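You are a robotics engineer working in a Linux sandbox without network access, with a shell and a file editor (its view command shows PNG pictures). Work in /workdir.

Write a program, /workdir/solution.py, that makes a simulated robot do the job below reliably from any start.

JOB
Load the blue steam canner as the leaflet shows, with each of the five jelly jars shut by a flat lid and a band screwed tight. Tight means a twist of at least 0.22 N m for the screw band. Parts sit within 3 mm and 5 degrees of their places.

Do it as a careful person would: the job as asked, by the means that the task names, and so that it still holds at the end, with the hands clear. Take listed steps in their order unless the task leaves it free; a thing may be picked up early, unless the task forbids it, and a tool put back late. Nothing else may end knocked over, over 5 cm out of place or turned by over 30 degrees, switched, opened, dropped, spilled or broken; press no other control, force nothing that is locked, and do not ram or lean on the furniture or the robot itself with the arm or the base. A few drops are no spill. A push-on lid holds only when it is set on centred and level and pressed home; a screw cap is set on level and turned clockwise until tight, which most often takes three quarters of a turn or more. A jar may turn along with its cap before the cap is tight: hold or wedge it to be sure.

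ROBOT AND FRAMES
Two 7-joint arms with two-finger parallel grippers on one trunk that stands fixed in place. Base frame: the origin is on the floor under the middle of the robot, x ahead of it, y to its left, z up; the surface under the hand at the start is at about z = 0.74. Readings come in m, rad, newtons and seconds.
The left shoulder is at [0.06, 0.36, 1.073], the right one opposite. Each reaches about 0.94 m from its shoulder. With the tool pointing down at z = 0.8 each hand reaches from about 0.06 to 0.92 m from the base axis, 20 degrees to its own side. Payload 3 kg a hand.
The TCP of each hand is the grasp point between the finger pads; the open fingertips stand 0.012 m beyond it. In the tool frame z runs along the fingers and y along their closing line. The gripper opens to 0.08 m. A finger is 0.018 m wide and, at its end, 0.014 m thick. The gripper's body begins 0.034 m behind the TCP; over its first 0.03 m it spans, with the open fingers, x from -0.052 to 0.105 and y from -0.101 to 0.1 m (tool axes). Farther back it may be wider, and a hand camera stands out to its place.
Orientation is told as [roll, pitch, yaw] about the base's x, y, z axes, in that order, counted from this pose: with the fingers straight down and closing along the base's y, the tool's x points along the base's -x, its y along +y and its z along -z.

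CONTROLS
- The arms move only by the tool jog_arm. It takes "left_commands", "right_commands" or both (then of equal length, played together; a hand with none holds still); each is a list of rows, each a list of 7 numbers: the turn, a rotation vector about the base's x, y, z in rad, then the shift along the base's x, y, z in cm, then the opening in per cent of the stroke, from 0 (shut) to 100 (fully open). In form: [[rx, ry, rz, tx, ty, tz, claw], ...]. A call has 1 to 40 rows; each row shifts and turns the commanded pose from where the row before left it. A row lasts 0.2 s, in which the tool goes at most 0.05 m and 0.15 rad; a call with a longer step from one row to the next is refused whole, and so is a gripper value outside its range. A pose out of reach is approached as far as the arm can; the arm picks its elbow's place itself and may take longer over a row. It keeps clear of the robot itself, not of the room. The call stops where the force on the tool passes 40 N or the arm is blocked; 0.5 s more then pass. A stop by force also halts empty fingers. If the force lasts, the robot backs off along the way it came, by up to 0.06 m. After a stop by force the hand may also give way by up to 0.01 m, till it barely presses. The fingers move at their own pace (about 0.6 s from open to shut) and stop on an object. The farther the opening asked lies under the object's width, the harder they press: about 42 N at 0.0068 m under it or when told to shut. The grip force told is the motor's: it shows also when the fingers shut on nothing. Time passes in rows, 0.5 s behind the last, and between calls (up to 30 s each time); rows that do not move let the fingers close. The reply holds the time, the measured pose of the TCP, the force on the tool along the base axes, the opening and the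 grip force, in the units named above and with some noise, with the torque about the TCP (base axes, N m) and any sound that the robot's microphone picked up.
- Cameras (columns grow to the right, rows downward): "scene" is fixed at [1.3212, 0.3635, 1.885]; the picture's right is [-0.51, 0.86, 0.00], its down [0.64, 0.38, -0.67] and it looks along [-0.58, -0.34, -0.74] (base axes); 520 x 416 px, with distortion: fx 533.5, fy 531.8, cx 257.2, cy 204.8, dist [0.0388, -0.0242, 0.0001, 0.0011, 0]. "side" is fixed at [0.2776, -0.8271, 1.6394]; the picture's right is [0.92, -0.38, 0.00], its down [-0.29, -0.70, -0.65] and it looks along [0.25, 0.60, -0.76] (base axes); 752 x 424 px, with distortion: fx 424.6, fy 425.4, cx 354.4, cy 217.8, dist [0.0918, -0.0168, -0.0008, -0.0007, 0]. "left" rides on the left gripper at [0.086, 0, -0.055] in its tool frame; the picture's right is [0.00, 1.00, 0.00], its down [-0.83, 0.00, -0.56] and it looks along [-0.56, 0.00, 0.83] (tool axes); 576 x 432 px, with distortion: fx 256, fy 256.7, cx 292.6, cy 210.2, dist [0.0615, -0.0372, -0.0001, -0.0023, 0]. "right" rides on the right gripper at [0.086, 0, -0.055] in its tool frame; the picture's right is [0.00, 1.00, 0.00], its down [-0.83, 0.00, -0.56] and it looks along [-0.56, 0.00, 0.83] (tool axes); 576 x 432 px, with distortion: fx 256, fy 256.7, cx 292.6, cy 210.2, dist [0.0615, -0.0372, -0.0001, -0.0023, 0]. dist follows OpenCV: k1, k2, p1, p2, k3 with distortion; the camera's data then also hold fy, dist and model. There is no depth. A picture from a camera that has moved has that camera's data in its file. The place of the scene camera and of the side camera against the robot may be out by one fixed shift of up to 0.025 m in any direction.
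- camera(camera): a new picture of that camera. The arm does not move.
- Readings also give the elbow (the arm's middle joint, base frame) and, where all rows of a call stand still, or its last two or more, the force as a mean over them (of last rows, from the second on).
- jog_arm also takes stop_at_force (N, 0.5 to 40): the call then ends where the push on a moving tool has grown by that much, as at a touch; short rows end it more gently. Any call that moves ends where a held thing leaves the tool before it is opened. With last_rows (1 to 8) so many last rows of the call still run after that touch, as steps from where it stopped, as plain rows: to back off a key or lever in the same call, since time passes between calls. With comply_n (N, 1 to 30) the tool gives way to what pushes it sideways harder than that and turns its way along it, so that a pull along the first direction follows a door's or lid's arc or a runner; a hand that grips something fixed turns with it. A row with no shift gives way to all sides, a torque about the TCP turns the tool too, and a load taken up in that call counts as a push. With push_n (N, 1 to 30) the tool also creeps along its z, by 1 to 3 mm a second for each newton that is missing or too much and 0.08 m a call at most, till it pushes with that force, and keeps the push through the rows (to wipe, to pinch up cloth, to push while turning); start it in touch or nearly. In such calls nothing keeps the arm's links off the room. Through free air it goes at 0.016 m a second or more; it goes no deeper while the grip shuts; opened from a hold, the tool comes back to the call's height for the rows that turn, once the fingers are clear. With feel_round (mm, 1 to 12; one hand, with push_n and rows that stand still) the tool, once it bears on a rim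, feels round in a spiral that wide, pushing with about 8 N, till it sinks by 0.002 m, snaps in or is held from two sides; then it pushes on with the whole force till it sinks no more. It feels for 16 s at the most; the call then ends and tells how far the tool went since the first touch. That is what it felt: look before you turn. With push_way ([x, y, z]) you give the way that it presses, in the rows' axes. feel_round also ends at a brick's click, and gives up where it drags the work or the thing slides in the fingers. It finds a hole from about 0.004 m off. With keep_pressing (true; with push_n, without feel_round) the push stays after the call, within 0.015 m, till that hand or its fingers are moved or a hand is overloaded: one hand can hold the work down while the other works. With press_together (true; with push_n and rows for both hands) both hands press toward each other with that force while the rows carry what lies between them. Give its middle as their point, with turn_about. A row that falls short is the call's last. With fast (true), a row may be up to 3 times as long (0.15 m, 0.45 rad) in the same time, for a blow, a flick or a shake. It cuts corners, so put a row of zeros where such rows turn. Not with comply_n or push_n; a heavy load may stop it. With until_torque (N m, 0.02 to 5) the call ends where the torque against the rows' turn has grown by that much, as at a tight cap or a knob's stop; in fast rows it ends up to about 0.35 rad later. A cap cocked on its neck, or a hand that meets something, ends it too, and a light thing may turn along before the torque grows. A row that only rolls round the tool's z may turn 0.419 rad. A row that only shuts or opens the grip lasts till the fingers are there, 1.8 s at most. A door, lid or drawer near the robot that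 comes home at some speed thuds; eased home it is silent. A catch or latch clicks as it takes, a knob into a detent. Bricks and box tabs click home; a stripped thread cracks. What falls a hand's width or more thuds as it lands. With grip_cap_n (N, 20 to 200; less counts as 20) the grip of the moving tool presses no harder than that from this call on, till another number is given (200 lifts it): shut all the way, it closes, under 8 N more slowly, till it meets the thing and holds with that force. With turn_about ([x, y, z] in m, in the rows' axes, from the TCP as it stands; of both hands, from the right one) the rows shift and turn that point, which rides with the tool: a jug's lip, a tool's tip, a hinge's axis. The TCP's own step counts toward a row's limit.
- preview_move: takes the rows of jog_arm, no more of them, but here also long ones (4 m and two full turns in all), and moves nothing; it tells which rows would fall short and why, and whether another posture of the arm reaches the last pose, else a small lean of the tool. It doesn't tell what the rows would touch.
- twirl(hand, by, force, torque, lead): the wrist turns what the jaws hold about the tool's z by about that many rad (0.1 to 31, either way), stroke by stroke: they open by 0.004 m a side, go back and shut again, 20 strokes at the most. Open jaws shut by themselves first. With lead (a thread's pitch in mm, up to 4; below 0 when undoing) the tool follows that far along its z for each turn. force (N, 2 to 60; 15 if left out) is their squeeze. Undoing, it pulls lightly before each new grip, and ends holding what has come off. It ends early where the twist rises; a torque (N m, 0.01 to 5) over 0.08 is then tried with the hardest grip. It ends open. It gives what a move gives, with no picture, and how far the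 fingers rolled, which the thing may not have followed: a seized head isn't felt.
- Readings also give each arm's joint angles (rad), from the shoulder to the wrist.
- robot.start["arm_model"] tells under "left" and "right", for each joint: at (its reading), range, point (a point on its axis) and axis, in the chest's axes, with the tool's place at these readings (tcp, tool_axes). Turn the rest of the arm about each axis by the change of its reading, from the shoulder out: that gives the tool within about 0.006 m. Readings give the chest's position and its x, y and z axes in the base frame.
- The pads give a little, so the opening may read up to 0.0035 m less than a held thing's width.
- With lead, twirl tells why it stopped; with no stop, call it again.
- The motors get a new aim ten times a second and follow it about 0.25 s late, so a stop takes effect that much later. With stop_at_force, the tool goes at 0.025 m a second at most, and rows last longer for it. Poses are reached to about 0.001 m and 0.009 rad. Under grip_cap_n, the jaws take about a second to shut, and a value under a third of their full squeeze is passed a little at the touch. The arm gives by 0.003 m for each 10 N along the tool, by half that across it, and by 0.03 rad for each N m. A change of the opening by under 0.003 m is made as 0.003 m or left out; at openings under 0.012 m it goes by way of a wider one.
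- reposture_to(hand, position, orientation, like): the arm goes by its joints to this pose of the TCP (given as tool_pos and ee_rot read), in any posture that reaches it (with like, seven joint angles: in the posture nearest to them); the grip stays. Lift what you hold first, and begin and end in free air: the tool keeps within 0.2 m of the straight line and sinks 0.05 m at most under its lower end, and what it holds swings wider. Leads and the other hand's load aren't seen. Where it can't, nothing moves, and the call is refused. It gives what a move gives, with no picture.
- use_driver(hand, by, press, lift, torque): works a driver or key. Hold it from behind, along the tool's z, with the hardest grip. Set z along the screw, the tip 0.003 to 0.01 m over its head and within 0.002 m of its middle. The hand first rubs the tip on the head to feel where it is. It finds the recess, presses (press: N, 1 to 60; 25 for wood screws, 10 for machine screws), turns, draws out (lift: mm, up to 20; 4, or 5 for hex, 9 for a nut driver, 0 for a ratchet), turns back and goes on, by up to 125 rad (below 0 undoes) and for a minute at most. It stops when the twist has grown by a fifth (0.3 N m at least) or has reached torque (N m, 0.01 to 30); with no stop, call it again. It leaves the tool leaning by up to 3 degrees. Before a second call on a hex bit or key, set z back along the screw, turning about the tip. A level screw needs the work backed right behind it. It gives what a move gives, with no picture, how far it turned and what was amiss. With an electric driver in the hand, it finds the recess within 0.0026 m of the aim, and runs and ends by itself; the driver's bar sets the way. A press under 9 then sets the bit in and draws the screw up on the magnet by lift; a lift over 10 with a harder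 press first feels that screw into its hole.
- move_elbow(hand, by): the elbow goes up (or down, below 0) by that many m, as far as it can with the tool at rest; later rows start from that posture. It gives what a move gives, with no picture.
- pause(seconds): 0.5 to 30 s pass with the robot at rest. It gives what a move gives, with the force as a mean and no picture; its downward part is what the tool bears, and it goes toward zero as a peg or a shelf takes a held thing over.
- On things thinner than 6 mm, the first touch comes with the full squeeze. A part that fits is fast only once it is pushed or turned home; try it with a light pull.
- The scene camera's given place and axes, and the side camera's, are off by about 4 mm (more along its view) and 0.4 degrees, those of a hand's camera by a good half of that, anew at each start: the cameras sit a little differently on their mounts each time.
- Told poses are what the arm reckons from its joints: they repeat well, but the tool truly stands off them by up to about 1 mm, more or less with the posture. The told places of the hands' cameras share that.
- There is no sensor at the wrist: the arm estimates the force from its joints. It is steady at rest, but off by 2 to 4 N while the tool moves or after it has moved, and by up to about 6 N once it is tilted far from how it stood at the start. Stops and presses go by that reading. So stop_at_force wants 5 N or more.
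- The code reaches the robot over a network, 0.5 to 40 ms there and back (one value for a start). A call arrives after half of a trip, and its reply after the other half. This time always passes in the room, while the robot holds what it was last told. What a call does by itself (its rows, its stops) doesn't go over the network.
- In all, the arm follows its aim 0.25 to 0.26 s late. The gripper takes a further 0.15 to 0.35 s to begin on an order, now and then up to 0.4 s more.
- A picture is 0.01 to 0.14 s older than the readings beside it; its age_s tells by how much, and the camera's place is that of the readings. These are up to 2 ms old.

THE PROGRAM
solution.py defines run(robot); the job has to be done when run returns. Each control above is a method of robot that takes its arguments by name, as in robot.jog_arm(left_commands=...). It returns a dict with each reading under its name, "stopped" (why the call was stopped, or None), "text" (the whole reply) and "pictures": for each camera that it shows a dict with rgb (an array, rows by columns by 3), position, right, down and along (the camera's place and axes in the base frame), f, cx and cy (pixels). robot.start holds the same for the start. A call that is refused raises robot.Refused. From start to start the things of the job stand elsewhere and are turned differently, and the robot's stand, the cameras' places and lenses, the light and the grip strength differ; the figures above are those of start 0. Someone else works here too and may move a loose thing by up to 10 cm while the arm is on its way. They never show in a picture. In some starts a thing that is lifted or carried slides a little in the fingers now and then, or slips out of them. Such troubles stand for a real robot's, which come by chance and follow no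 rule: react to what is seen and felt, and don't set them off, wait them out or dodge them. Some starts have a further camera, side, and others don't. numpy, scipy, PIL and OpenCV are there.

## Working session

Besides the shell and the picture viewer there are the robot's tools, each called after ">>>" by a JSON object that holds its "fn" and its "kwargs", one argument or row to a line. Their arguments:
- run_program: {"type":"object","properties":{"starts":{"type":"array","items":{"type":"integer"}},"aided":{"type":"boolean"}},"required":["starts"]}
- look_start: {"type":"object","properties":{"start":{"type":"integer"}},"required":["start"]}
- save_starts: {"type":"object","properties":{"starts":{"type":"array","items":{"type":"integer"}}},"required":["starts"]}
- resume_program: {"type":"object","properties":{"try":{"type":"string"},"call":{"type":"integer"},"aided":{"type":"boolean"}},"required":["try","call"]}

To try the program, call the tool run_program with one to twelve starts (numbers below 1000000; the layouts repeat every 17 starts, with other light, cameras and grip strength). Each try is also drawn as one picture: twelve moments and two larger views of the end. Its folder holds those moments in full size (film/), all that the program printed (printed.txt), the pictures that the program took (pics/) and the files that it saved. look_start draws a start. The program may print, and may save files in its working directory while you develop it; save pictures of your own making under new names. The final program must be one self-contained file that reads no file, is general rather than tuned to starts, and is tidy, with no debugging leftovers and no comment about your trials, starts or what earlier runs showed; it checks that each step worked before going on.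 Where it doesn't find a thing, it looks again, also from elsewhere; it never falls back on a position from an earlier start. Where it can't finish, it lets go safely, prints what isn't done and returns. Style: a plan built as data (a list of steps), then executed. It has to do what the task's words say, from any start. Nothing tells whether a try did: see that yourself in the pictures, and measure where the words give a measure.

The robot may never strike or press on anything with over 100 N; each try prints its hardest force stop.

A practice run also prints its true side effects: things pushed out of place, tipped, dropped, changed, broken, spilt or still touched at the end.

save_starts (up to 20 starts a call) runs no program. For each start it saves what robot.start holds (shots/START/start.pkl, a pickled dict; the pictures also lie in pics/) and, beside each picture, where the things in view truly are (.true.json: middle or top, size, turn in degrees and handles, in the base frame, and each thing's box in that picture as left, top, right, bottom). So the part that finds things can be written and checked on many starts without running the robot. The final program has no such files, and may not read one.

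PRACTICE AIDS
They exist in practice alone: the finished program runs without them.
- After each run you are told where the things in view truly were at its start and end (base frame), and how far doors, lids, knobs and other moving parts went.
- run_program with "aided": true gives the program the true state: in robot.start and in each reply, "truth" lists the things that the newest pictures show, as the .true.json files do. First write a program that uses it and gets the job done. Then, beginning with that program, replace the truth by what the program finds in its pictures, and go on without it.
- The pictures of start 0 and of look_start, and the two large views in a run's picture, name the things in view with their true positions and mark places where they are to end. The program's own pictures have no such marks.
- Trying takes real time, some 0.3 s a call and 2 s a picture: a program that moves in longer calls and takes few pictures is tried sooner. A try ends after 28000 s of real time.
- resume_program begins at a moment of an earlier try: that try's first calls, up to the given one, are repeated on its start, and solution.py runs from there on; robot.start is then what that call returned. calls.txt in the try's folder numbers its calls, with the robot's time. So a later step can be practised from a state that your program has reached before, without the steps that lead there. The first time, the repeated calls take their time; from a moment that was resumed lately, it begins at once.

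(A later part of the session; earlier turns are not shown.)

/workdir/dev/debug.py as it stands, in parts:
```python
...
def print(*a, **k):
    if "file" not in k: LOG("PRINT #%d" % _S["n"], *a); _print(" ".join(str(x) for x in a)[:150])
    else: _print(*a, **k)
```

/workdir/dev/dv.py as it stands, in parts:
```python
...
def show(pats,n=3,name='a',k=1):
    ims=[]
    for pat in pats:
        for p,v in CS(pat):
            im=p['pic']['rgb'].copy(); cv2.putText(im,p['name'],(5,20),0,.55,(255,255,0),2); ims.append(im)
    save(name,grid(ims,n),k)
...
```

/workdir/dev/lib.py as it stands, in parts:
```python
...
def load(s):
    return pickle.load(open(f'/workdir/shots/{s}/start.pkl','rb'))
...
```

```bash
cd /workdir; grep -e twist -e "until_torque': 0.3" -e pause runs/013_start0/log.txt | sed -e 's/  */ /g' -e 's/{.*}//' -e 's/\[[^]]*\] yaw/yaw/' | cut -c1-120; dev/lg 013_start0 455 515
```

```text
 455.1 #269 right jog_arm  yaw -2.96 F [ 0.2 -1.5 -3.8] T [-0.21 -0.11 -0.1 ] w 0.0508 stopped in row 3 (right hand): th
 456.6 #270 right pause  yaw -2.96 F [-0.1 -2.3 -2.7] T [ 0.29 0. -0.01] w 0.0508 
 458.9 #272 right pause  yaw -2.97 F [-0.2 -2.5 -2.4] T [0.26 0.04 0.28] w 0.0508 
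 461.2 #274 right pause  yaw -2.99 F [ 0. -1.5 -2.7] T [0.22 0.1 0.44] w 0.0508 
 461.2 #274 twist [right A(-2.94,-0.00)] -> true [0.496, -0.287] z0.740 yaw -86 tilt 0 | true [0.438, 0.0] z0.903 yaw -1
 582.1 #329 right jog_arm  yaw -2.96 F [ 0.7 0.1 -3.2] T [-0.08 0.05 -0.15] w 0.0505 stopped in row 3 (right hand): the 
 583.7 #330 right pause  yaw -2.96 F [ 1.4 -1.2 -1.8] T [ 0.21 0.2 -0.14] w 0.0505 
 586.0 #332 right pause  yaw -2.97 F [ 1.5 -2. -2.7] T [0.26 0.3 0.19] w 0.0505 
 588.2 #334 right pause  yaw -2.99 F [ 1. -2.2 -2.7] T [ 0.18 0.27 -0.03] w 0.0505 
 590.5 #336 right pause  yaw -3.00 F [ 0.9 -2.4 -1. ] T [0.3 0.34 0.13] w 0.0502 
 592.8 #338 right pause  yaw -3.02 F [ 1.6 -3. -1.9] T [ 0.35 0.33 -0.07] w 0.0502 
 595.0 #340 right pause  yaw -3.03 F [ 2. -1.1 -2.3] T [-0.11 0.25 0.06] w 0.0502 
 597.3 #342 right pause  yaw -3.05 F [ 2. -1.6 -0.4] T [-0.16 0.21 -0.12] w 0.0502 
 599.6 #344 right pause  yaw -3.06 F [ 1.9 -1.2 -1.2] T [-0.14 0.21 0.02] w 0.0502 
 605.3 #349 right jog_arm  yaw -2.96 F [ 2.3 -2.4 -0.3] T [-0.24 0.12 -0.33] w 0.0505 stopped in row 3 (right hand): the
 606.8 #350 right pause  yaw -2.95 F [ 1.8 -2. -0.4] T [-0.22 0.13 -0.22] w 0.0505 
 609.1 #352 right pause  yaw -2.97 F [ 2.3 -2. 0. ] T [-0.2 0.16 -0.11] w 0.0505 
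 611.3 #354 right pause  yaw -2.98 F [ 2.5 -1.6 0.2] T [-0.2 0.16 0.19] w 0.0505 
 613.6 #356 right pause  yaw -2.99 F [ 3. -1.9 0.2] T [-0.16 0.13 -0.11] w 0.0505 
 615.9 #358 right pause  yaw -3.01 F [ 2.7 -1.9 0.2] T [-0.29 0.1 -0.16] w 0.0505 
 618.2 #360 right pause  yaw -3.03 F [ 2.7 -1.9 0.3] T [-0.18 0.16 -0.26] w 0.0502 
 620.4 #362 right pause  yaw -3.04 F [ 2.6 -2.8 0.5] T [ 0.15 0.24 -0.22] w 0.0502 
 622.8 #364 right pause  yaw -3.06 F [ 2.5 -1.7 0. ] T [-0.29 0.17 -0.1 ] w 0.0502 
 629.8 #369 right jog_arm  yaw -3.09 F [ 1.8 -1.3 1. ] T [0.2 0.33 0.11] w 0.0502 stopped in row 7 (right hand): the tor
 631.4 #370 right pause  yaw -3.09 F [ 1.3 -2. 1.1] T [0.49 0.35 0.02] w 0.0502 
 633.6 #372 right pause  yaw -3.10 F [ 1.2 -2.1 1.5] T [0.46 0.32 0.2 ] w 0.0502 
 635.9 #374 right pause  yaw -3.11 F [ 1.4 -2.5 1.7] T [0.49 0.38 0.29] w 0.0502 
 638.2 #376 right pause  yaw -3.12 F [ 2.4 -0.7 1.3] T [-0.35 0.2 0.19] w 0.0502 
 640.4 #378 right pause  yaw -3.14 F [ 2.4 -0.9 0.9] T [-0.39 0.21 0.29] w 0.0502 
 642.7 #380 right pause  yaw 3.13 F [ 2.3 -1.3 0.8] T [-0.39 0.24 -0.01] w 0.0502 
 645.0 #382 right pause  yaw 3.12 F [ 0.4 -1.2 0.4] T [0.26 0.26 0.63] w 0.0502 
 645.0 #382 twist [right A(-2.94,-0.00)] -> true [0.436, 0.002] z0.951 yaw 10 tilt 0 | true [0.436, 0.002] z0.902 yaw 31
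 759.5 #437 right jog_arm  yaw -2.96 F [ 2. -0.4 -2.6] T [-0.37 0.26 -0.22] w 0.0508 stopped in row 3 (right hand): the 
 761.1 #438 right pause  yaw -2.95 F [ 1.5 -0.9 -2.9] T [-0.1 0.27 -0.04] w 0.0508 
 763.6 #440 right pause  yaw -2.97 F [ 1.2 -1. -2. ] T [0.2 0.44 0.36] w 0.0508 
 765.8 #442 right pause  yaw -2.99 F [ 2. 0.1 -2.5] T [-0.3 0.27 0.09] w 0.0508 
 768.1 #444 right pause  yaw -3.00 F [ 1.2 -0.7 -2.2] T [0.23 0.44 0.51] w 0.0508 
 768.1 #444 twist [right A(-2.94,-0.00)] -> true [0.438, 0.0] z0.952 yaw -16 tilt 0 | true [0.438, 0.0] z0.904 yaw -29 t
 784.5 #455 locate shut jar [ 0.6202 -0.198 ] moved [-0.7 0.8] fit 0.53 err [ 0.2 -1. ] z0.755 tilt 0
 784.5 STEP #455 band 4 on its jar
 784.5 #455 serve [right lid 0.7850] -> 4 
 790.0 #456 choose [right [[ 0.484 -0.568 0.755] [ 0.5626 -0.0997 0.8226]] 0.0620 0.0000] -> [A(0.31,-0.00) A(2.41,-0.00)] 
 794.0 #458 locate band [ 0.485 -0.5672] moved [1. 0.8] fit 0.66 err [-135. -370.2] z0.803 tilt 0
 795.7 #460 locate band [ 0.4851 -0.5679] moved [ 0.1 -0.7] fit 0.81 err [-134.9 -370.9] z0.803 tilt 0
 801.3 #464 grasp [right band [ 0.4851 -0.5679 0.755 ] 0.0500] -> at [ 0.4849 -0.5673 0.7554] w 0.0505 true [0.62, -0.197] z0.803 yaw -102 tilt 0
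 804.5 #466 right {} [ 0.4921 -0.5212 0.8952] yaw 0.64 F [ 1.2 -2.1 0. ] T [0.16 0.33 0.12] w 0.0132 stopped in row 7 (right hand): the held thing left the tool; the commanded pose is now th
 804.5 SOUND ['heard: thud']
 804.5 PRINT #466 band 4 on its jar: the right arm was stopped in row 7 (right hand): the held thing left the tool; the commanded pose is now the measured one
 837.6 #485 serve [right lid 0.7850] -> 4 
 844.0 #486 choose [right [[ 0.4702 -0.5926 0.755 ] [ 0.5626 -0.0997 0.8226]] 0.0620 0.0000] -> [A(0.31,-0.00) A(2.41,-0.00)] 
 847.4 #488 locate band [ 0.4664 -0.6023] moved [-3.7 -9.8] fit 0.34 err [-153.6 -405.3] z0.803 tilt 0
 849.1 #490 locate band [ 0.4729 -0.6019] moved [6.5 0.4] fit 0.40 err [-147.1 -404.9] z0.803 tilt 0
 849.1 PRINT #490 band 4 on its jar: the band is moving
 881.8 #508 serve [right lid 0.7850] -> 4 
 888.6 #509 choose [right [[ 0.4702 -0.5926 0.755 ] [ 0.5626 -0.0997 0.8226]] 0.0620 0.0000] -> [A(0.31,-0.00) A(2.41,-0.00)] 
 891.7 #511 locate band [ 0.4665 -0.6029] moved [ -3.7 -10.3] fit 0.34 err [-153.5 -405.9] z0.803 tilt 0
 893.4 #513 locate band [ 0.4726 -0.6019] moved [6.1 1. ] fit 0.41 err [-147.4 -404.9] z0.803 tilt 0
 893.4 PRINT #513 band 4 on its jar: the band is moving
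```

```bash
cd /workdir; ls runs; cat dev/pr.sh; grep -l -i "torque\|Tz" runs/00[5-9]*/printed.txt runs/010*/printed.txt runs/00*/log.txt runs/010*/log.txt 2>/dev/null; ls runs/013_start4 | grep -v pkl; tail -5 runs/013_start4/calls.txt | cut -c1-250
```

```text
002_start0
003_start0
004_start0
005_start0
006_start0
007_start0
008_start0
009_start1
009_start2
009_start3
009_start4
009_start6
009_start9
011_start17
011_start18
011_start19
011_start20
011_start21
011_start22
011_start23
011_start26
011_start28
011_start30
011_start31
011_start32
012_start0
012_start6
012_start9
013_start0
013_start4
013_start6
013_start9
#!/bin/bash
# print a run's log without the joint angles
sed -e 's/ q \[[^]]*\]//' /workdir/runs/$1*/printed.txt | cut -c1-${2:-260}
runs/005_start0/printed.txt
runs/006_start0/printed.txt
runs/007_start0/printed.txt
runs/008_start0/printed.txt
calls.txt
film
film.png
log.txt
pics
printed.txt
solution.py
738 1283.3 s camera
739 1285.3 s jog_arm
740 1286.8 s jog_arm
741 1288.7 s jog_arm
742 1293.0 s jog_arm
```

```bash
cd /workdir; dev/pr.sh 008 200 | tail -50; grep -n -i -B3 -A22 "until_torque" runs/008_start0/solution.py | tail -60
```

```text
grip right t 224.8 p [0.6082, -0.1385, 0.8001] rot [-0.002, -0.002, 0.6] F [1.3, -1.7, 0.9] T [0.41, 0.38, 0.13] w 0.0215 g 42.0  
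go right t 227.1 p [0.6088, -0.1384, 0.8002] rot [0.0, 0.0, -0.651] F [0.2, -0.1, -1.5] T [0.08, -0.05, 0.08] w 0.0215 g 42.1  
grip right t 228.7 p [0.6088, -0.1384, 0.8001] rot [0.0, -0.002, -0.649] F [0.2, -0.3, -1.3] T [-0.02, 0.1, 0.06] w 0.0277 g 0.1  
go right t 229.6 p [0.6081, -0.1389, 0.8608] rot [0.0, -0.002, -0.649] F [0.2, -1.1, -1.4] T [0.15, 0.14, 0.13] w 0.0277 g 0.0  
grip right t 231.3 p [0.6081, -0.1387, 0.8609] rot [0.0, -0.002, -0.649] F [-0.1, -0.7, -1.2] T [0.11, 0.1, 0.15] w 0.0597 g 0.1  
     band [0.598, -0.079, 0.81] 144.0 0 | lid [0.597, -0.079, 0.813] -159.0 0 | jar [0.598, -0.079, 0.784] 13.0 0 | rack [0.608, -0.138, 0.775] 119.0 0 | pan [0.609, -0.138, 0.759] -90.0 0
go right t 234.1 p [0.5985, -0.0798, 0.8591] rot [-0.002, 0.005, 0.808] F [1.1, -2.3, 0.7] T [0.1, 0.31, -0.05] w 0.0597 g 0.0  
go right t 236.0 p [0.5977, -0.0781, 0.8404] rot [0.004, -0.001, 1.735] F [-0.1, -0.9, 0.6] T [0.18, 0.12, 0.01] w 0.0597 g 0.0  
go right t 236.8 p [0.5984, -0.0793, 0.8405] rot [0.004, -0.004, 1.731] F [0.1, -0.2, 0.4] T [0.07, 0.1, 0.03] w 0.0597 g 0.1  
go right t 237.5 p [0.597, -0.079, 0.8178] rot [-0.004, 0.003, 1.744] F [0.2, -0.8, 1.3] T [0.03, 0.18, 0.16] w 0.0597 g 0.0  
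grip right t 239.6 p [0.5968, -0.0792, 0.8181] rot [-0.005, 0.003, 1.744] F [0.5, -0.8, 0.5] T [0.03, 0.3, 0.1] w 0.0508 g 41.9  
[-0.08301859  0.58859917  0.45424518  2.11484577  1.84744742  1.02474524
  0.38247936] 1.4642555410700695e-05
go left t 241.2 p [0.5001, 0.1502, 0.9997] rot [-0.002, -0.002, -0.003] F [0.6, -0.8, 2.4] T [0.07, 0.07, -0.17] w 0.0304 g 0.1  
rep left t 244.4 p [0.5826, 0.0124, 0.8928] rot [-0.007, 1.431, 1.735] F [-1.4, 3.8, -1.5] T [-0.42, -0.24, -0.15] w 0.0304 g 0.0  
go left t 245.7 p [0.5882, -0.0011, 0.8255] rot [-0.084, 1.421, 1.654] F [-0.6, 4.6, -2.3] T [-0.66, -0.26, -0.06] w 0.0304 g 0.0 STOP stopped in row 3 (left hand): the force on the tool passed its li
go left t 246.6 p [0.5907, -0.0019, 0.8217] rot [-0.124, 1.374, 1.625] F [1.4, 3.6, 2.3] T [0.0, -0.07, -0.33] w 0.0304 g 0.1 STOP stopped in row 1 (left hand): the force on the tool passed its limit 
every row is in reach
 right t 247.8 p [0.5979, -0.0786, 0.818] rot [-0.005, 0.002, 1.742] F [-2.7, -3.3, 15.7] T [-0.02, 0.35, 0.1] w 0.0508 g 41.7  
 left t 248.9 p [0.5912, -0.0031, 0.8217] rot [-0.122, 1.394, 1.629] F [-0.4, 3.2, -0.9] T [-0.25, -0.13, -0.04] w 0.0304 g 0.1 STOP stopped in row 3 (left hand): the force on the tool changed by as m
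 right t 248.9 p [0.5979, -0.0785, 0.818] rot [-0.005, 0.002, 1.742] F [-2.7, -3.1, 15.4] T [-0.03, 0.38, 0.09] w 0.0508 g 42.3 STOP stopped in row 3 (left hand): the force on the tool changed by as m
     band [0.598, -0.079, 0.81] 144.0 0 | lid [0.598, -0.078, 0.813] -159.0 0 | jar [0.598, -0.079, 0.784] 13.0 0 | rack [0.608, -0.138, 0.775] 119.0 0 | pan [0.609, -0.138, 0.759] -90.0 0
 left t 250.3 p [0.5933, -0.019, 0.819] rot [-0.126, 1.396, 1.625] F [-1.8, 5.2, 0.3] T [-0.36, -0.09, -0.23] w 0.0304 g 0.0  
 right t 250.3 p [0.5979, -0.0785, 0.818] rot [-0.005, 0.002, 1.742] F [-2.6, -2.8, 15.6] T [-0.02, 0.37, 0.09] w 0.0508 g 42.4  
     band [0.598, -0.079, 0.81] 144.0 0 | lid [0.598, -0.078, 0.813] -159.0 0 | jar [0.598, -0.079, 0.784] 13.0 0 | rack [0.608, -0.138, 0.775] 119.0 0 | pan [0.609, -0.138, 0.759] -90.0 0
 t 251.4 z 0.818 yaw 1.718 F [-2.6, -3.4, 16.4] Tz 0.11 w 0.0508 band 143.0 z0.81 jar 12.0 rel 131.0 rack 119.0 pan -90.0 
      left [-1.1, 4.4, -0.4] [-0.33, -0.11, -0.19]
 t 252.2 z 0.818 yaw 1.695 F [-2.7, -1.3, 14.9] Tz 0.2 w 0.0508 band 141.0 z0.81 jar 11.0 rel 130.0 rack 119.0 pan -90.0 
      left [-1.4, 4.5, -1.0] [-0.33, -0.08, -0.22]
 t 252.9 z 0.818 yaw 1.672 F [-2.8, -0.6, 15.2] Tz 0.17 w 0.0508 band 140.0 z0.81 jar 9.0 rel 131.0 rack 119.0 pan -90.0 
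      left [-1.3, 4.5, -1.0] [-0.32, -0.07, -0.23]
 t 253.7 z 0.818 yaw 1.649 F [-3.2, -1.0, 14.9] Tz 0.18 w 0.0508 band 139.0 z0.81 jar 8.0 rel 131.0 rack 119.0 pan -90.0 
      left [-1.3, 4.4, -1.0] [-0.34, -0.09, -0.26]
 t 254.4 z 0.818 yaw 1.626 F [-3.4, -0.8, 15.2] Tz 0.14 w 0.0508 band 138.0 z0.81 jar 7.0 rel 131.0 rack 119.0 pan -90.0 
      left [-1.2, 4.4, -1.1] [-0.34, -0.08, -0.25]
 t 255.2 z 0.8179 yaw 1.6 F [-2.7, -0.7, 15.0] Tz 0.17 w 0.0508 band 136.0 z0.81 jar 5.0 rel 131.0 rack 119.0 pan -90.0 
      left [-1.3, 4.4, -1.0] [-0.33, -0.08, -0.24]
 t 256.0 z 0.8179 yaw 1.574 F [-3.3, -1.7, 16.1] Tz 0.13 w 0.0508 band 135.0 z0.81 jar 4.0 rel 131.0 rack 119.0 pan -90.0 
      left [-1.3, 4.4, -1.0] [-0.33, -0.08, -0.25]
 t 256.7 z 0.8179 yaw 1.552 F [-2.9, -1.3, 15.7] Tz 0.16 w 0.0508 band 133.0 z0.81 jar 2.0 rel 131.0 rack 119.0 pan -90.0 
      left [-1.4, 4.4, -1.0] [-0.33, -0.09, -0.24]
 t 257.6 z 0.8179 yaw 1.524 F [-3.1, -1.5, 15.2] Tz 0.16 w 0.0508 band 132.0 z0.81 jar 1.0 rel 131.0 rack 119.0 pan -90.0 
      left [-1.4, 4.4, -1.1] [-0.33, -0.09, -0.25]
 t 258.3 z 0.8179 yaw 1.497 F [-2.6, -1.0, 16.0] Tz 0.08 w 0.0508 band 130.0 z0.81 jar -1.0 rel 131.0 rack 119.0 pan -90.0 
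      left [-1.3, 4.4, -0.9] [-0.32, -0.1, -0.26]
 t 259.1 z 0.8179 yaw 1.475 F [-2.8, -0.9, 15.7] Tz 0.18 w 0.0508 band 129.0 z0.81 jar -2.0 rel 131.0 rack 119.0 pan -90.0 
      left [-1.3, 4.5, -0.9] [-0.32, -0.08, -0.25]
 t 259.8 z 0.8179 yaw 1.452 F [-3.0, -0.7, 16.5] Tz 0.19 w 0.0508 band 128.0 z0.81 jar -3.0 rel 131.0 rack 119.0 pan -90.0 
      left [-1.4, 4.5, -1.0] [-0.32, -0.09, -0.24]
     band [0.598, -0.079, 0.81] 128.0 0 | lid [0.598, -0.078, 0.813] -176.0 0 | jar [0.598, -0.079, 0.784] -3.0 0 | rack [0.609, -0.138, 0.775] 119.0 0 | pan [0.609, -0.138, 0.759] -90.0 0
```

```bash
cd /workdir; for r in runs/009_start1 runs/011_start17 runs/007_start0; do ls $r | grep -v pkl | tr '\n' ' '; grep -c Tz $r/printed.txt; done; grep -l Tz runs/*/printed.txt runs/*/*.txt | sort -u; dev/pr.sh 009 200 | grep -B2 -A30 -m1 Tz | cut -c1-160
```

```text
calls.txt film film.png pics printed.txt solution.py 0
calls.txt film film.png log.txt pics printed.txt solution.py 0
calls.txt film film.png pics printed.txt solution.py 51
runs/005_start0/printed.txt
runs/006_start0/printed.txt
runs/007_start0/printed.txt
runs/008_start0/printed.txt
```

```bash
cd /workdir; cat > solution.py <<'E'
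import numpy as np
np.set_printoptions(suppress=True, linewidth=200)
log=open('log.txt','w')
def run(robot):
    def tr(r):
        o=''
        for t in r.get('truth',[]):
            if t['centre'][2]>0.88: o+=' %s %s z%.3f'%(t['name'][:7],t['yaw'],t['centre'][2])
        return o
    def meas(tag,n=6):
        R=[robot.pause(seconds=0.5) for _ in range(n)]
        g=lambda k,i:np.array([r[k][i] for r in R])
        a,b=g('right_torque',2),g('left_torque',2)
        lr=np.array([r['left_ee_rot'] for r in R])
        from scipy.spatial.transform import Rotation as Ro
        m=Ro.from_euler('xyz',lr).as_matrix(); ly=np.arctan2(m[:,1,1],m[:,0,1])
        print(tag,'R %.2f+-%.2f L %.2f+-%.2f c %.2f'%(a.mean(),a.std(),b.mean(),b.std(),np.corrcoef(a,b)[0,1]),'yawR %.4f+-%.4f yawL %.4f+-%.4f'%(g('right_ee_rot',2).mean(),g('right_ee_rot',2).std(),ly.mean(),ly.std()),'w',R[-1]['right_width'],R[-1]['left_width'],tr(R[-1]),[l for l in R[-1]['text'].split('\n') if 'heard' in l],file=log,flush=True)
        return a.mean()
    print(robot.pause(seconds=0.5)['text'],file=log)
    meas('start',10)
    for i in range(40):
        r=robot.jog_arm(right_commands=[[0,0,-0.02,0,0,0,0]])
        if meas('%d'%i)>0.9: break
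    meas('end',10)
E
echo ok
```

```text
ok
```

>>> {"fn": "resume_program", "kwargs": {
  "try": "013_start0",
  "call": 328,
  "aided": true
}}

```text
start 0: the program ran to its end; ended at 880 s after 301 calls; force stops 0; side effects: jc band is still touched; jc jar is still touched; picture: runs/014_start0/film.png
truly, at the start (base frame, m): canner pan middle [0.609, -0.138, 0.759], turned -89.0 degrees; jar rack middle [0.646, -0.52, 0.771], turned -168.0 degrees; small jelly jar middle [0.412, 0.363, 0.769], turned -88.0 degrees; flat sealing lid middle [0.407, -0.259, 0.76], turned -92.0 degrees; small jelly jar middle [0.399, 0.278, 0.769], turned -5.0 degrees; flat sealing lid middle [0.404, -0.322, 0.76], turned -92.0 degrees; small jelly jar middle [0.462, 0.051, 0.769], turned -67.0 degrees; flat sealing lid middle [0.401, -0.385, 0.76], turned -92.0 degrees; small jelly jar middle [0.422, -0.073, 0.769], turned -3.0 degrees; flat sealing lid middle [0.399, -0.448, 0.76], turned -92.0 degrees; small jelly jar middle [0.538, 0.025, 0.769], turned -93.0 degrees; flat sealing lid middle [0.396, -0.511, 0.76], turned -92.0 degrees; glass canner dome middle [0.65, 0.179, 0.787], turned 5.0 degrees; dial thermometer middle [0.662, -0.328, 0.763], turned 0.0 degrees; screw band middle [0.496, -0.287, 0.746], turned -86.0 degrees; screw band middle [0.502, -0.366, 0.746], turned -88.0 degrees
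truly, at the end (base frame, m): canner pan middle [0.609, -0.138, 0.759], turned -89.0 degrees; jar rack middle [0.607, -0.138, 0.775], turned -131.0 degrees; small jelly jar middle [0.666, -0.145, 0.784], turned 63.0 degrees; flat sealing lid middle [0.563, -0.099, 0.813], turned -111.0 degrees; small jelly jar middle [0.621, -0.197, 0.784], turned -41.0 degrees; flat sealing lid middle [0.438, 0.0, 0.962], turned 15.0 degrees; small jelly jar middle [0.555, -0.169, 0.784], turned -151.0 degrees; flat sealing lid middle [0.667, -0.144, 0.813], turned -167.0 degrees; small jelly jar middle [0.438, 0.001, 0.933], turned 30.0 degrees; flat sealing lid middle [0.621, -0.198, 0.813], turned -149.0 degrees; small jelly jar middle [0.563, -0.099, 0.784], turned -57.0 degrees; flat sealing lid middle [0.554, -0.169, 0.813], turned -135.0 degrees; glass canner dome middle [0.65, 0.179, 0.787], turned 5.0 degrees; dial thermometer middle [0.662, -0.328, 0.763], turned 0.0 degrees; screw band middle [0.438, 0.001, 0.959], turned 2.0 degrees; screw band middle [0.502, -0.366, 0.746], turned -88.0 degrees
```

```bash
cd /workdir; cut -c1-200 runs/014_start0/log.txt
```

```text
clock: 582.2
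left_tool_pos: [0.4374, 0.0011, 0.9291]
left_ee_rot: [-2.363, -1.566, 0.791]
left_contact_force: [0.3, 5.4, -3.2]
left_mean force: [0.35, 5.33, -3.27]
left_torque: [-0.63, -0.14, -0.02]
left_width: 0.0505
left_grip_force: 41.9
left_joint angles: [2.093, -1.693, -1.803, 2.583, 0.478, 0.031, -2.307]
left_elbow: [0.2852, 0.59, 1.0159]
right_tool_pos: [0.4381, 0.0002, 0.9671]
right_ee_rot: [-0.001, 0.0, -2.937]
right_contact_force: [0.0, -2.1, -1.5]
right_mean force: [0.01, -2.09, -1.52]
right_torque: [0.07, 0.21, -0.04]
right_width: 0.0505
right_grip_force: 42.1
right_joint angles: [0.414, 0.065, 0.349, 2.283, -0.028, 0.798, -2.564]
right_elbow: [0.138, -0.2951, 1.383]
chest position: [-0.0002, 0.0001, 1.0731]
chest axes: [[1.0, 0.0, 0.0], [0.0, 1.0, 0.0], [0.0, 0.0, 1.0]]
start R -0.05+-0.01 L -0.01+-0.01 c -0.51 yawR -2.9370+-0.0000 yawL -0.0017+-0.0007 w 0.0505 0.0505  flat se 24.0 z0.962 small j 35.0 z0.933 screw b 18.0 z0.959 []
0 R 0.17+-0.03 L -0.26+-0.03 c -0.92 yawR -2.9493+-0.0009 yawL -0.0079+-0.0011 w 0.0505 0.0505  flat se 24.0 z0.962 small j 35.0 z0.933 screw b 17.0 z0.958 []
1 R -0.07+-0.16 L -0.01+-0.16 c -1.00 yawR -2.9772+-0.0025 yawL -0.0012+-0.0018 w 0.0505 0.0505  flat se 24.0 z0.962 small j 35.0 z0.933 screw b 17.0 z0.958 []
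2 R 0.03+-0.11 L -0.20+-0.10 c -0.99 yawR -2.9967+-0.0007 yawL -0.0004+-0.0009 w 0.0502 0.0505  flat se 24.0 z0.962 small j 35.0 z0.933 screw b 17.0 z0.958 []
3 R -0.03+-0.15 L -0.07+-0.15 c -0.99 yawR -3.0133+-0.0009 yawL -0.0020+-0.0007 w 0.0502 0.0505  flat se 24.0 z0.962 small j 35.0 z0.933 screw b 17.0 z0.958 []
4 R 0.21+-0.09 L -0.36+-0.09 c -1.00 yawR -3.0313+-0.0009 yawL -0.0022+-0.0010 w 0.0502 0.0505  flat se 24.0 z0.962 small j 35.0 z0.933 screw b 16.0 z0.958 []
5 R 0.16+-0.19 L -0.16+-0.18 c -1.00 yawR -3.0512+-0.0011 yawL -0.0037+-0.0013 w 0.0502 0.0505  flat se 24.0 z0.962 small j 35.0 z0.933 screw b 16.0 z0.958 []
6 R 0.22+-0.19 L -0.27+-0.19 c -1.00 yawR -3.0673+-0.0009 yawL -0.0037+-0.0014 w 0.0502 0.0505  flat se 24.0 z0.962 small j 35.0 z0.933 screw b 15.0 z0.958 []
7 R 0.14+-0.22 L -0.28+-0.21 c -1.00 yawR -3.0923+-0.0027 yawL -0.0032+-0.0021 w 0.0502 0.0505  flat se 23.0 z0.962 small j 34.0 z0.933 screw b 14.0 z0.958 []
8 R 0.16+-0.19 L -0.25+-0.20 c -1.00 yawR -3.1093+-0.0017 yawL -0.0039+-0.0018 w 0.0502 0.0505  flat se 23.0 z0.962 small j 34.0 z0.933 screw b 13.0 z0.958 []
9 R 0.11+-0.23 L -0.13+-0.23 c -1.00 yawR -3.1298+-0.0012 yawL -0.0054+-0.0015 w 0.0502 0.0505  flat se 22.0 z0.961 small j 33.0 z0.933 screw b 12.0 z0.958 []
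10 R 0.13+-0.19 L -0.07+-0.20 c -1.00 yawR 3.1337+-0.0011 yawL -0.0069+-0.0017 w 0.0502 0.0505  flat se 22.0 z0.961 small j 33.0 z0.933 screw b 12.0 z0.958 []
11 R 0.27+-0.18 L -0.26+-0.17 c -1.00 yawR 3.1122+-0.0019 yawL -0.0089+-0.0017 w 0.0502 0.0505  flat se 21.0 z0.961 small j 33.0 z0.933 screw b 11.0 z0.958 []
12 R 0.35+-0.23 L -0.13+-0.23 c -1.00 yawR 3.0965+-0.0019 yawL -0.0092+-0.0017 w 0.0502 0.0505  flat se 21.0 z0.961 small j 32.0 z0.933 screw b 10.0 z0.958 []
13 R 0.44+-0.19 L -0.19+-0.19 c -1.00 yawR 3.0777+-0.0019 yawL -0.0102+-0.0021 w 0.0502 0.0505  flat se 20.0 z0.961 small j 32.0 z0.933 screw b 9.0 z0.958 []
14 R 0.45+-0.19 L -0.30+-0.18 c -1.00 yawR 3.0600+-0.0017 yawL -0.0114+-0.0016 w 0.0502 0.0505  flat se 20.0 z0.961 small j 31.0 z0.933 screw b 8.0 z0.958 []
15 R 0.40+-0.15 L -0.29+-0.15 c -1.00 yawR 3.0407+-0.0022 yawL -0.0139+-0.0021 w 0.0502 0.0505  flat se 19.0 z0.961 small j 31.0 z0.933 screw b 7.0 z0.958 []
16 R 0.48+-0.15 L -0.47+-0.16 c -0.99 yawR 3.0217+-0.0026 yawL -0.0149+-0.0014 w 0.0502 0.0505  flat se 18.0 z0.961 small j 31.0 z0.933 screw b 7.0 z0.958 []
17 R 0.63+-0.17 L -0.50+-0.16 c -1.00 yawR 3.0012+-0.0027 yawL -0.0154+-0.0029 w 0.0502 0.0508  flat se 18.0 z0.962 small j 30.0 z0.933 screw b 6.0 z0.959 []
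18 R 0.49+-0.14 L -0.37+-0.14 c -1.00 yawR 2.9807+-0.0026 yawL -0.0162+-0.0021 w 0.0502 0.0508  flat se 17.0 z0.962 small j 30.0 z0.933 screw b 5.0 z0.959 []
19 R 0.46+-0.16 L -0.30+-0.16 c -1.00 yawR 2.9637+-0.0018 yawL -0.0144+-0.0018 w 0.0505 0.0508  flat se 17.0 z0.962 small j 30.0 z0.933 screw b 5.0 z0.959 []
20 R 0.49+-0.15 L -0.42+-0.15 c -1.00 yawR 2.9442+-0.0023 yawL -0.0159+-0.0018 w 0.0505 0.0508  flat se 16.0 z0.962 small j 30.0 z0.933 screw b 4.0 z0.959 []
21 R 0.57+-0.16 L -0.62+-0.16 c -1.00 yawR 2.9222+-0.0029 yawL -0.0167+-0.0026 w 0.0505 0.0508  flat se 16.0 z0.962 small j 30.0 z0.933 screw b 3.0 z0.959 []
22 R 0.58+-0.19 L -0.56+-0.19 c -1.00 yawR 2.9010+-0.0031 yawL -0.0150+-0.0034 w 0.0505 0.0508  flat se 16.0 z0.962 small j 30.0 z0.933 screw b 3.0 z0.959 []
23 R 0.50+-0.15 L -0.42+-0.14 c -1.00 yawR 2.8822+-0.0020 yawL -0.0129+-0.0024 w 0.0505 0.0508  flat se 16.0 z0.962 small j 30.0 z0.933 screw b 3.0 z0.959 []
24 R 0.42+-0.16 L -0.47+-0.16 c -1.00 yawR 2.8600+-0.0032 yawL -0.0125+-0.0031 w 0.0508 0.0508  flat se 16.0 z0.962 small j 30.0 z0.933 screw b 3.0 z0.959 []
25 R 0.39+-0.17 L -0.34+-0.16 c -1.00 yawR 2.8403+-0.0024 yawL -0.0115+-0.0022 w 0.0508 0.0508  flat se 16.0 z0.962 small j 30.0 z0.933 screw b 3.0 z0.959 []
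26 R 0.42+-0.13 L -0.35+-0.13 c -1.00 yawR 2.8180+-0.0026 yawL -0.0115+-0.0026 w 0.0508 0.0508  flat se 16.0 z0.962 small j 30.0 z0.933 screw b 2.0 z0.959 []
27 R 0.42+-0.13 L -0.26+-0.12 c -1.00 yawR 2.7975+-0.0024 yawL -0.0102+-0.0021 w 0.0508 0.0508  flat se 16.0 z0.962 small j 30.0 z0.933 screw b 2.0 z0.959 []
28 R 0.40+-0.15 L -0.35+-0.15 c -1.00 yawR 2.7770+-0.0028 yawL -0.0099+-0.0031 w 0.0508 0.0508  flat se 16.0 z0.962 small j 30.0 z0.933 screw b 2.0 z0.959 []
29 R 0.41+-0.17 L -0.21+-0.17 c -1.00 yawR 2.7517+-0.0030 yawL -0.0089+-0.0030 w 0.0508 0.0508  flat se 16.0 z0.962 small j 30.0 z0.933 screw b 3.0 z0.959 []
30 R 0.26+-0.15 L -0.20+-0.15 c -1.00 yawR 2.7348+-0.0023 yawL -0.0059+-0.0025 w 0.0508 0.0508  flat se 16.0 z0.962 small j 30.0 z0.933 screw b 3.0 z0.959 []
31 R 0.33+-0.11 L -0.15+-0.11 c -1.00 yawR 2.7130+-0.0029 yawL -0.0069+-0.0034 w 0.0505 0.0508  flat se 16.0 z0.962 small j 30.0 z0.933 screw b 3.0 z0.959 []
32 R 0.19+-0.14 L -0.14+-0.14 c -0.99 yawR 2.6870+-0.0029 yawL -0.0039+-0.0035 w 0.0505 0.0508  flat se 16.0 z0.962 small j 30.0 z0.933 screw b 3.0 z0.959 []
33 R 0.03+-0.13 L 0.10+-0.13 c -1.00 yawR 2.6648+-0.0025 yawL -0.0012+-0.0024 w 0.0502 0.0508  flat se 16.0 z0.962 small j 31.0 z0.933 screw b 3.0 z0.959 []
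34 R 0.09+-0.09 L -0.06+-0.09 c -0.99 yawR 2.6450+-0.0017 yawL -0.0019+-0.0021 w 0.0502 0.0508  flat se 17.0 z0.962 small j 31.0 z0.933 screw b 3.0 z0.959 []
35 R 0.22+-0.13 L -0.10+-0.13 c -1.00 yawR 2.6272+-0.0019 yawL -0.0035+-0.0026 w 0.0502 0.0508  flat se 17.0 z0.962 small j 31.0 z0.933 screw b 3.0 z0.959 []
36 R 0.34+-0.11 L -0.12+-0.11 c -1.00 yawR 2.6113+-0.0014 yawL -0.0055+-0.0019 w 0.0502 0.0508  flat se 16.0 z0.962 small j 31.0 z0.933 screw b 3.0 z0.959 []
37 R 0.55+-0.11 L -0.33+-0.11 c -1.00 yawR 2.5963+-0.0015 yawL -0.0107+-0.0013 w 0.0502 0.0508  flat se 16.0 z0.962 small j 30.0 z0.933 screw b 3.0 z0.959 []
38 R 0.66+-0.12 L -0.37+-0.12 c -1.00 yawR 2.5820+-0.0010 yawL -0.0137+-0.0013 w 0.0502 0.0508  flat se 16.0 z0.962 small j 30.0 z0.933 screw b 2.0 z0.959 []
39 R 0.73+-0.12 L -0.46+-0.12 c -1.00 yawR 2.5615+-0.0015 yawL -0.0177+-0.0015 w 0.0502 0.0508  flat se 15.0 z0.962 small j 30.0 z0.933 screw b 2.0 z0.959 []
end R 0.56+-0.07 L -0.26+-0.08 c -0.95 yawR 2.5570+-0.0013 yawL -0.0127+-0.0009 w 0.0502 0.0508  flat se 16.0 z0.962 small j 30.0 z0.933 screw b 2.0 z0.959 []
```

```bash
cd /workdir/dev; cat > t19.py <<'E'
from dv import *
show(['013_start0/c0488*','013_start0/c0490*'],2)
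import collections
for r in sorted(glob.glob('/workdir/runs/01[123]_*'))+sorted(glob.glob('/workdir/runs/009_*')):
    g=0
    for f in sorted(glob.glob(r+'/*.pkl'))[:60]:
        p=pickle.load(open(f,'rb')); g=max(g,p['state']['left_grip_force'],p['state']['right_grip_force'])
    print(r.split('/')[-1],g,end='; ')
E
python3 t19.py; du -sh /workdir/runs; df -h /workdir | tail -1
```

```text
011_start17 36.9; 011_start18 21.3; 011_start19 25.1; 011_start20 45.0; 011_start21 35.5; 011_start22 21.5; 011_start23 36.2; 011_start26 24.2; 011_start28 26.4; 011_start30 27.6; 011_start31 40.5; 011_start32 22.6; 012_start0 42.2; 012_start6 31.0; 012_start9 21.0; 013_start0 42.3; 013_start4 36.5; 013_start6 31.2; 013_start9 21.6; 009_start1 33.6; 009_start2 42.7; 009_start3 24.7; 009_start4 36.7; 009_start6 31.6; 009_start9 21.6; 1.3G	/workdir/runs
/dev/vda        252G  2.8G   79G   4% /
```

View /workdir/v/a.png

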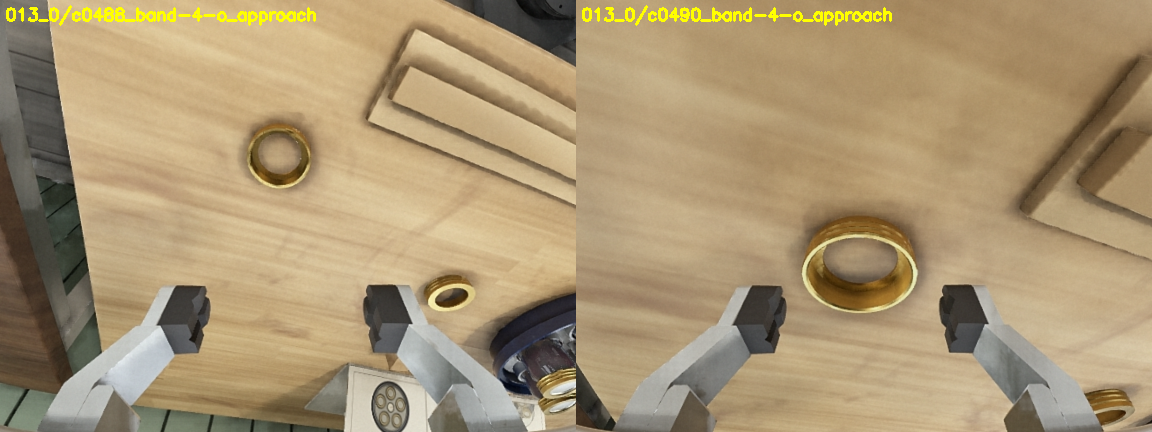

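```bash
cd /workdir; cat > solution.py <<'E'
import numpy as np
np.set_printoptions(suppress=True, linewidth=200)
log=open('log.txt','w')
def run(robot):
    def say(tag,r):
        t=[t for t in r['truth'] if 'rack' in t['name'] or 'pan' in t['name']]
        print(tag,r['right_tool_pos'],r['right_ee_rot'],r['right_contact_force'],r['right_torque'],r['right_width'],[(x['centre'],x['foot_top_z'][0],x['yaw'],x['tilt']) for x in t],r['stopped'],file=log,flush=True)
    say('start',robot.pause(seconds=0.5))
    for i in range(5):
        say('up',robot.jog_arm(right_commands=[[0,0,0,0,0,0.1,0],[0]*7,[0]*7]))
    for i in range(4):
        say('turn',robot.jog_arm(right_commands=[[0,0,-0.06,0,0,0,0]]*5))
    say('wait',robot.pause(seconds=3))
    for i in range(5):
        say('down',robot.jog_arm(right_commands=[[0,0,0,0,0,-0.1,0],[0]*7,[0]*7]))
    say('open',robot.jog_arm(right_commands=[[0,0,0,0,0,0,38]]))
E
echo ok
```

```text
ok
```

>>> {"fn": "resume_program", "kwargs": {
  "try": "013_start9",
  "call": 183,
  "aided": true
}}

```text
start 9: the program ran to its end; ended at 329 s after 17 calls; force stops 0; side effects: none; picture: runs/015_start9/film.png
truly, at the start (base frame, m): canner pan middle [0.748, 0.064, 0.759], turned -93.0 degrees; jar rack middle [0.753, -0.354, 0.771], turned -173.0 degrees; small jelly jar middle [0.653, 0.488, 0.769], turned -62.0 degrees; flat sealing lid middle [0.504, -0.055, 0.76], turned -87.0 degrees; small jelly jar middle [0.669, 0.378, 0.769], turned -86.0 degrees; flat sealing lid middle [0.506, -0.118, 0.76], turned -87.0 degrees; small jelly jar middle [0.536, 0.387, 0.769], turned 24.0 degrees; flat sealing lid middle [0.509, -0.181, 0.76], turned -87.0 degrees; small jelly jar middle [0.511, 0.194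, 0.769], turned -52.0 degrees; flat sealing lid middle [0.512, -0.244, 0.76], turned -87.0 degrees; small jelly jar middle [0.615, 0.238, 0.769], turned -88.0 degrees; flat sealing lid middle [0.515, -0.307, 0.76], turned -87.0 degrees; glass canner dome middle [0.852, 0.404, 0.787], turned 19.0 degrees; dial thermometer middle [0.793, -0.218, 0.763], turned 178.0 degrees; screw band middle [0.588, -0.058, 0.746], turned -89.0 degrees; screw band middle [0.594, -0.166, 0.746], turned -107.0 degrees
truly, at the end (base frame, m): canner pan middle [0.749, 0.064, 0.759], turned -93.0 degrees; jar rack middle [0.751, 0.063, 0.775], turned 124.0 degrees; small jelly jar middle [0.8, 0.096, 0.784], turned -161.0 degrees; flat sealing lid middle [0.504, -0.055, 0.76], turned -87.0 degrees; small jelly jar middle [0.734, 0.121, 0.784], turned -118.0 degrees; flat sealing lid middle [0.506, -0.118, 0.76], turned -87.0 degrees; small jelly jar middle [0.73, 0.007, 0.784], turned -51.0 degrees; flat sealing lid middle [0.509, -0.181, 0.76], turned -87.0 degrees; small jelly jar middle [0.798, 0.027, 0.784], turned 166.0 degrees; flat sealing lid middle [0.691, 0.066, 0.813], turned -127.0 degrees; small jelly jar middle [0.692, 0.066, 0.784], turned 142.0 degrees; flat sealing lid middle [0.734, 0.121, 0.813], turned -156.0 degrees; glass canner dome middle [0.852, 0.404, 0.787], turned 19.0 degrees; dial thermometer middle [0.793, -0.218, 0.763], turned 178.0 degrees; screw band middle [0.588, -0.058, 0.746], turned -89.0 degrees; screw band middle [0.594, -0.166, 0.746], turned -107.0 degrees
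```

```bash
cd /workdir; cut -c1-220 runs/015_start9/log.txt
```

```text
start [0.7505, 0.0634, 0.8022] [0.0, 0.175, -2.403] [-1.3, 0.4, 2.0] [-0.11, 0.04, 0.07] 0.0216 [([0.748, 0.064, 0.759], 0.74, -93.0, 0), ([0.75, 0.063, 0.775], 0.744, -167.0, 0)] None
up [0.7505, 0.0634, 0.8022] [0.0, 0.175, -2.403] [-1.3, 0.7, -1.1] [-0.08, -0.02, 0.05] 0.0216 [([0.748, 0.064, 0.759], 0.74, -93.0, 0), ([0.75, 0.063, 0.775], 0.744, -167.0, 0)] None
up [0.7505, 0.0634, 0.8022] [0.0, 0.175, -2.403] [-1.8, 0.6, -4.7] [-0.08, -0.03, 0.03] 0.0216 [([0.748, 0.064, 0.759], 0.74, -93.0, 0), ([0.75, 0.063, 0.775], 0.744, -167.0, 0)] None
up [0.7506, 0.0633, 0.8022] [0.0, 0.173, -2.405] [-1.6, 0.8, -7.7] [-0.06, -0.01, 0.0] 0.0216 [([0.748, 0.064, 0.759], 0.74, -93.0, 0), ([0.75, 0.063, 0.775], 0.744, -167.0, 0)] None
up [0.7508, 0.0636, 0.8037] [0.0, 0.175, -2.403] [-1.9, 0.6, -8.0] [-0.03, -0.13, -0.1] 0.0216 [([0.748, 0.064, 0.759], 0.74, -93.0, 0), ([0.75, 0.063, 0.776], 0.745, -167.0, 0)] None
up [0.7509, 0.0637, 0.8039] [0.0, 0.175, -2.403] [-1.9, 0.7, -8.0] [-0.04, -0.13, -0.12] 0.0216 [([0.748, 0.064, 0.759], 0.74, -93.0, 0), ([0.751, 0.064, 0.777], 0.746, -167.0, 0)] None
turn [0.7509, 0.0642, 0.8046] [0.004, 0.173, -2.706] [-0.7, 0.3, -10.2] [-0.12, 0.06, -0.04] 0.0216 [([0.748, 0.064, 0.759], 0.74, -93.0, 0), ([0.751, 0.064, 0.778], 0.746, 175.0, 0)] None
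turn [0.7502, 0.0643, 0.804] [0.003, 0.176, -3.005] [-2.0, -0.4, -10.4] [0.12, -0.07, 0.0] 0.0216 [([0.749, 0.064, 0.759], 0.74, -93.0, 0), ([0.75, 0.064, 0.777], 0.745, 158.0, 0)] None
turn [0.7509, 0.0633, 0.8043] [0.007, 0.178, 2.978] [-1.5, -1.1, -9.6] [0.02, -0.01, 0.08] 0.0216 [([0.749, 0.064, 0.759], 0.74, -93.0, 0), ([0.751, 0.063, 0.777], 0.745, 141.0, 0)] None
turn [0.7505, 0.0641, 0.8038] [0.007, 0.174, 2.681] [-1.9, 0.9, -10.4] [-0.1, -0.09, 0.06] 0.0216 [([0.749, 0.064, 0.759], 0.74, -93.0, 0), ([0.75, 0.063, 0.776], 0.744, 124.0, 0)] None
wait [0.7508, 0.064, 0.804] [0.005, 0.175, 2.681] [-1.8, 1.0, -10.3] [-0.12, -0.09, 0.05] 0.0216 [([0.749, 0.064, 0.759], 0.74, -93.0, 0), ([0.75, 0.063, 0.776], 0.745, 124.0, 0)] None
down [0.7508, 0.0634, 0.803] [0.007, 0.175, 2.681] [-1.6, 0.9, -10.5] [-0.09, -0.09, -0.02] 0.0216 [([0.749, 0.064, 0.759], 0.74, -93.0, 0), ([0.751, 0.063, 0.776], 0.744, 124.0, 0)] None
down [0.7503, 0.0639, 0.8027] [0.004, 0.174, 2.681] [-0.9, 1.6, -9.6] [-0.06, -0.07, -0.01] 0.0216 [([0.749, 0.064, 0.759], 0.74, -93.0, 0), ([0.75, 0.064, 0.775], 0.744, 124.0, 0)] None
down [0.7508, 0.0639, 0.8024] [0.004, 0.174, 2.681] [-0.3, 2.3, -7.0] [0.04, -0.11, -0.01] 0.0216 [([0.749, 0.064, 0.759], 0.74, -93.0, 0), ([0.751, 0.064, 0.775], 0.744, 124.0, 0)] None
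down [0.7507, 0.0639, 0.8024] [0.004, 0.174, 2.681] [0.0, 1.9, -6.4] [0.08, -0.14, 0.02] 0.0216 [([0.749, 0.064, 0.759], 0.74, -93.0, 0), ([0.751, 0.064, 0.775], 0.744, 124.0, 0)] None
down [0.7507, 0.0639, 0.8025] [0.004, 0.174, 2.681] [-2.3, 0.7, -1.9] [-0.09, 0.06, -0.02] 0.0216 [([0.749, 0.064, 0.759], 0.74, -93.0, 0), ([0.751, 0.064, 0.775], 0.744, 124.0, 0)] None
open [0.7503, 0.0638, 0.8016] [0.004, 0.176, 2.675] [-1.3, 0.8, 0.8] [-0.1, 0.05, 0.07] 0.0306 [([0.749, 0.064, 0.759], 0.74, -93.0, 0), ([0.751, 0.063, 0.775], 0.744, 124.0, 0)] None
```

```bash
cd /workdir; grep -H -e SOUND -e "left the tool" -e slipped runs/012_*/log.txt runs/013_start4/log.txt runs/011*/log.txt | sed -e 's/  */ /g' | cut -c1-230; grep -h " slide " runs/01[23]*/log.txt | awk '{print $4,$5,$6,$7,$8,$9,$10,$11,$12}' | grep -v band | sed -e 's/\[ /[/' | tr '\n' ';' | cut -c1-3500
```

```text
runs/012_start0/log.txt: 298.5 PRINT #134 jar 1 into the rack: the jar slipped out
runs/012_start0/log.txt: 807.6 #429 right jog_arm {} [ 0.485 -0.3526 0.8945] yaw 1.51 F [-0.7 -1.2 -0.1] T [-0.02 0.04 0.1 ] w 0.0043 stopped in row 8 (right hand): the held thing left the tool; the commanded pose is now the measu
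runs/012_start0/log.txt: 807.6 SOUND ['heard: thud']
runs/012_start0/log.txt: 807.6 PRINT #429 lid 3 on its jar: the right arm was stopped in row 8 (right hand): the held thing left the tool; the commanded pose is now the measured one
runs/013_start4/log.txt:1114.8 #652 left jog_arm {} [0.7337 0.3882 0.9219] yaw -0.73 F [ 1.7 -0.6 -1.5] T [-0.06 0.25 -0.09] w 0.0000 stopped in row 3 (left hand): the held thing left the tool; the commanded pose is now the measur
runs/013_start4/log.txt:1114.8 PRINT #652 dome on the pan: the left arm was stopped in row 3 (left hand): the held thing left the tool; the commanded pose is now the measured one
runs/011_start17/log.txt: STOP 91.4 stopped in row 3 (left hand): the held thing left the tool; the commanded pose is now the measured one
rack 0.0 true [0.2 0.8 0.2] tilt 0 ;jar 0.0 true [0.8 -0.2 -1.1] tilt 1;jar 0.0 true [-1. -0.1 -0.4] tilt 0 ;jar 0.0 true [-0.4 0. -0.2] tilt 0 ;jar 0.0 true [0. -0.3 0. ] tilt;jar 0.0 true [1.1 -0.3 -0.5] tilt 0;lid 0.0 true [0.7 -0.4 0.6] tilt 0;lid 0.0 true [0.5 0.7 0.1] tilt 0 ;lid 0.0 true [0. 0.4 -0.2] tilt 0;lid 0.0 true [-0.5 0.1 0.4] tilt 0 ;lid 0.0 true [0. -0.3 0.1] tilt 0;shut jar 0.0 true [1.1 0.7 -0.1] tilt;shut jar 0.0 true [1.4 1.9 -2.2] tilt;shut jar 0.0 true [0.7 3.2 -2.5] tilt;shut jar 0.0 true [-0.3 1.4 0. ] tilt;rack 0.0 true [1.4 1.5 -2. ] tilt;jar 0.0 true [0.6 0.2 0.4] tilt 1 ;jar 0.0 true [0.4 0. -0.8] tilt 0;jar 0.0 true [-0.2 -0.6 -0.1] tilt 0 ;jar 0.0 true [1.2 -0.2 -0.1] tilt 0;jar 0.0 true [0.4 0.6 -0.7] tilt 1;lid 0.0 true [0.9 -0.6 -0.5] tilt 1;lid 0.0 true [0. -0.8 -0.5] tilt 0;lid 0.0 true [0.1 -0.9 -0.8] tilt 0;lid 0.0 true [0.2 -0.4 -0.4] tilt 0;lid 0.0 true [0.2 -0.4 0.5] tilt 0;shut jar 3.2 true [2.4 -0.8 -3.2] tilt;shut jar 0.0 true [0.9 0.1 -0.9] tilt;shut jar 0.0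 true [0.5 0.6 -0.8] tilt;shut jar 0.0 true [0.9 -0.5 -1. ];shut jar 3.0 true [2.5 1. -4.5] tilt;dome 0.0 true [0.1 -0.4 -1.6] tilt 1;rack 0.0 true [0.3 1.3 -2.1] tilt 1;jar 0.0 true [0.6 0.3 0.7] tilt 0 ;jar 0.0 true [-0.9 0.4 -0.2] tilt 0 ;jar 0.0 true [0.2 -0.5 -0.1] tilt 1;jar 0.0 true [0. 1. 0.] tilt 0 ;jar 0.0 true [-0.3 0.2 -0.4] tilt 0 ;lid 0.0 true [-0.3 -1.4 -0.3] tilt 0 ;lid 0.0 true [-0.2 -1.2 -0.9] tilt 0 ;rack 0.0 true [-1.2 -0.6 -0.1] tilt 0 ;jar 0.0 true [-0.7 -0.3 -0.6] tilt 1 ;jar 0.0 true [0. -0.7 -0.4] tilt 0;jar 0.0 true [0.5 0.3 -0.3] tilt 1;jar 0.0 true [-0.4 -0.7 -0.1] tilt 0 ;jar 0.0 true [-0.7 -0.8 0.2] tilt 0 ;lid 0.0 true [-0.5 0.7 -0.1] tilt 1 ;lid 0.0 true [0. -0.1 -0.1] tilt 1;lid 0.0 true [-0.6 -0.3 -1. ] tilt 0;
```

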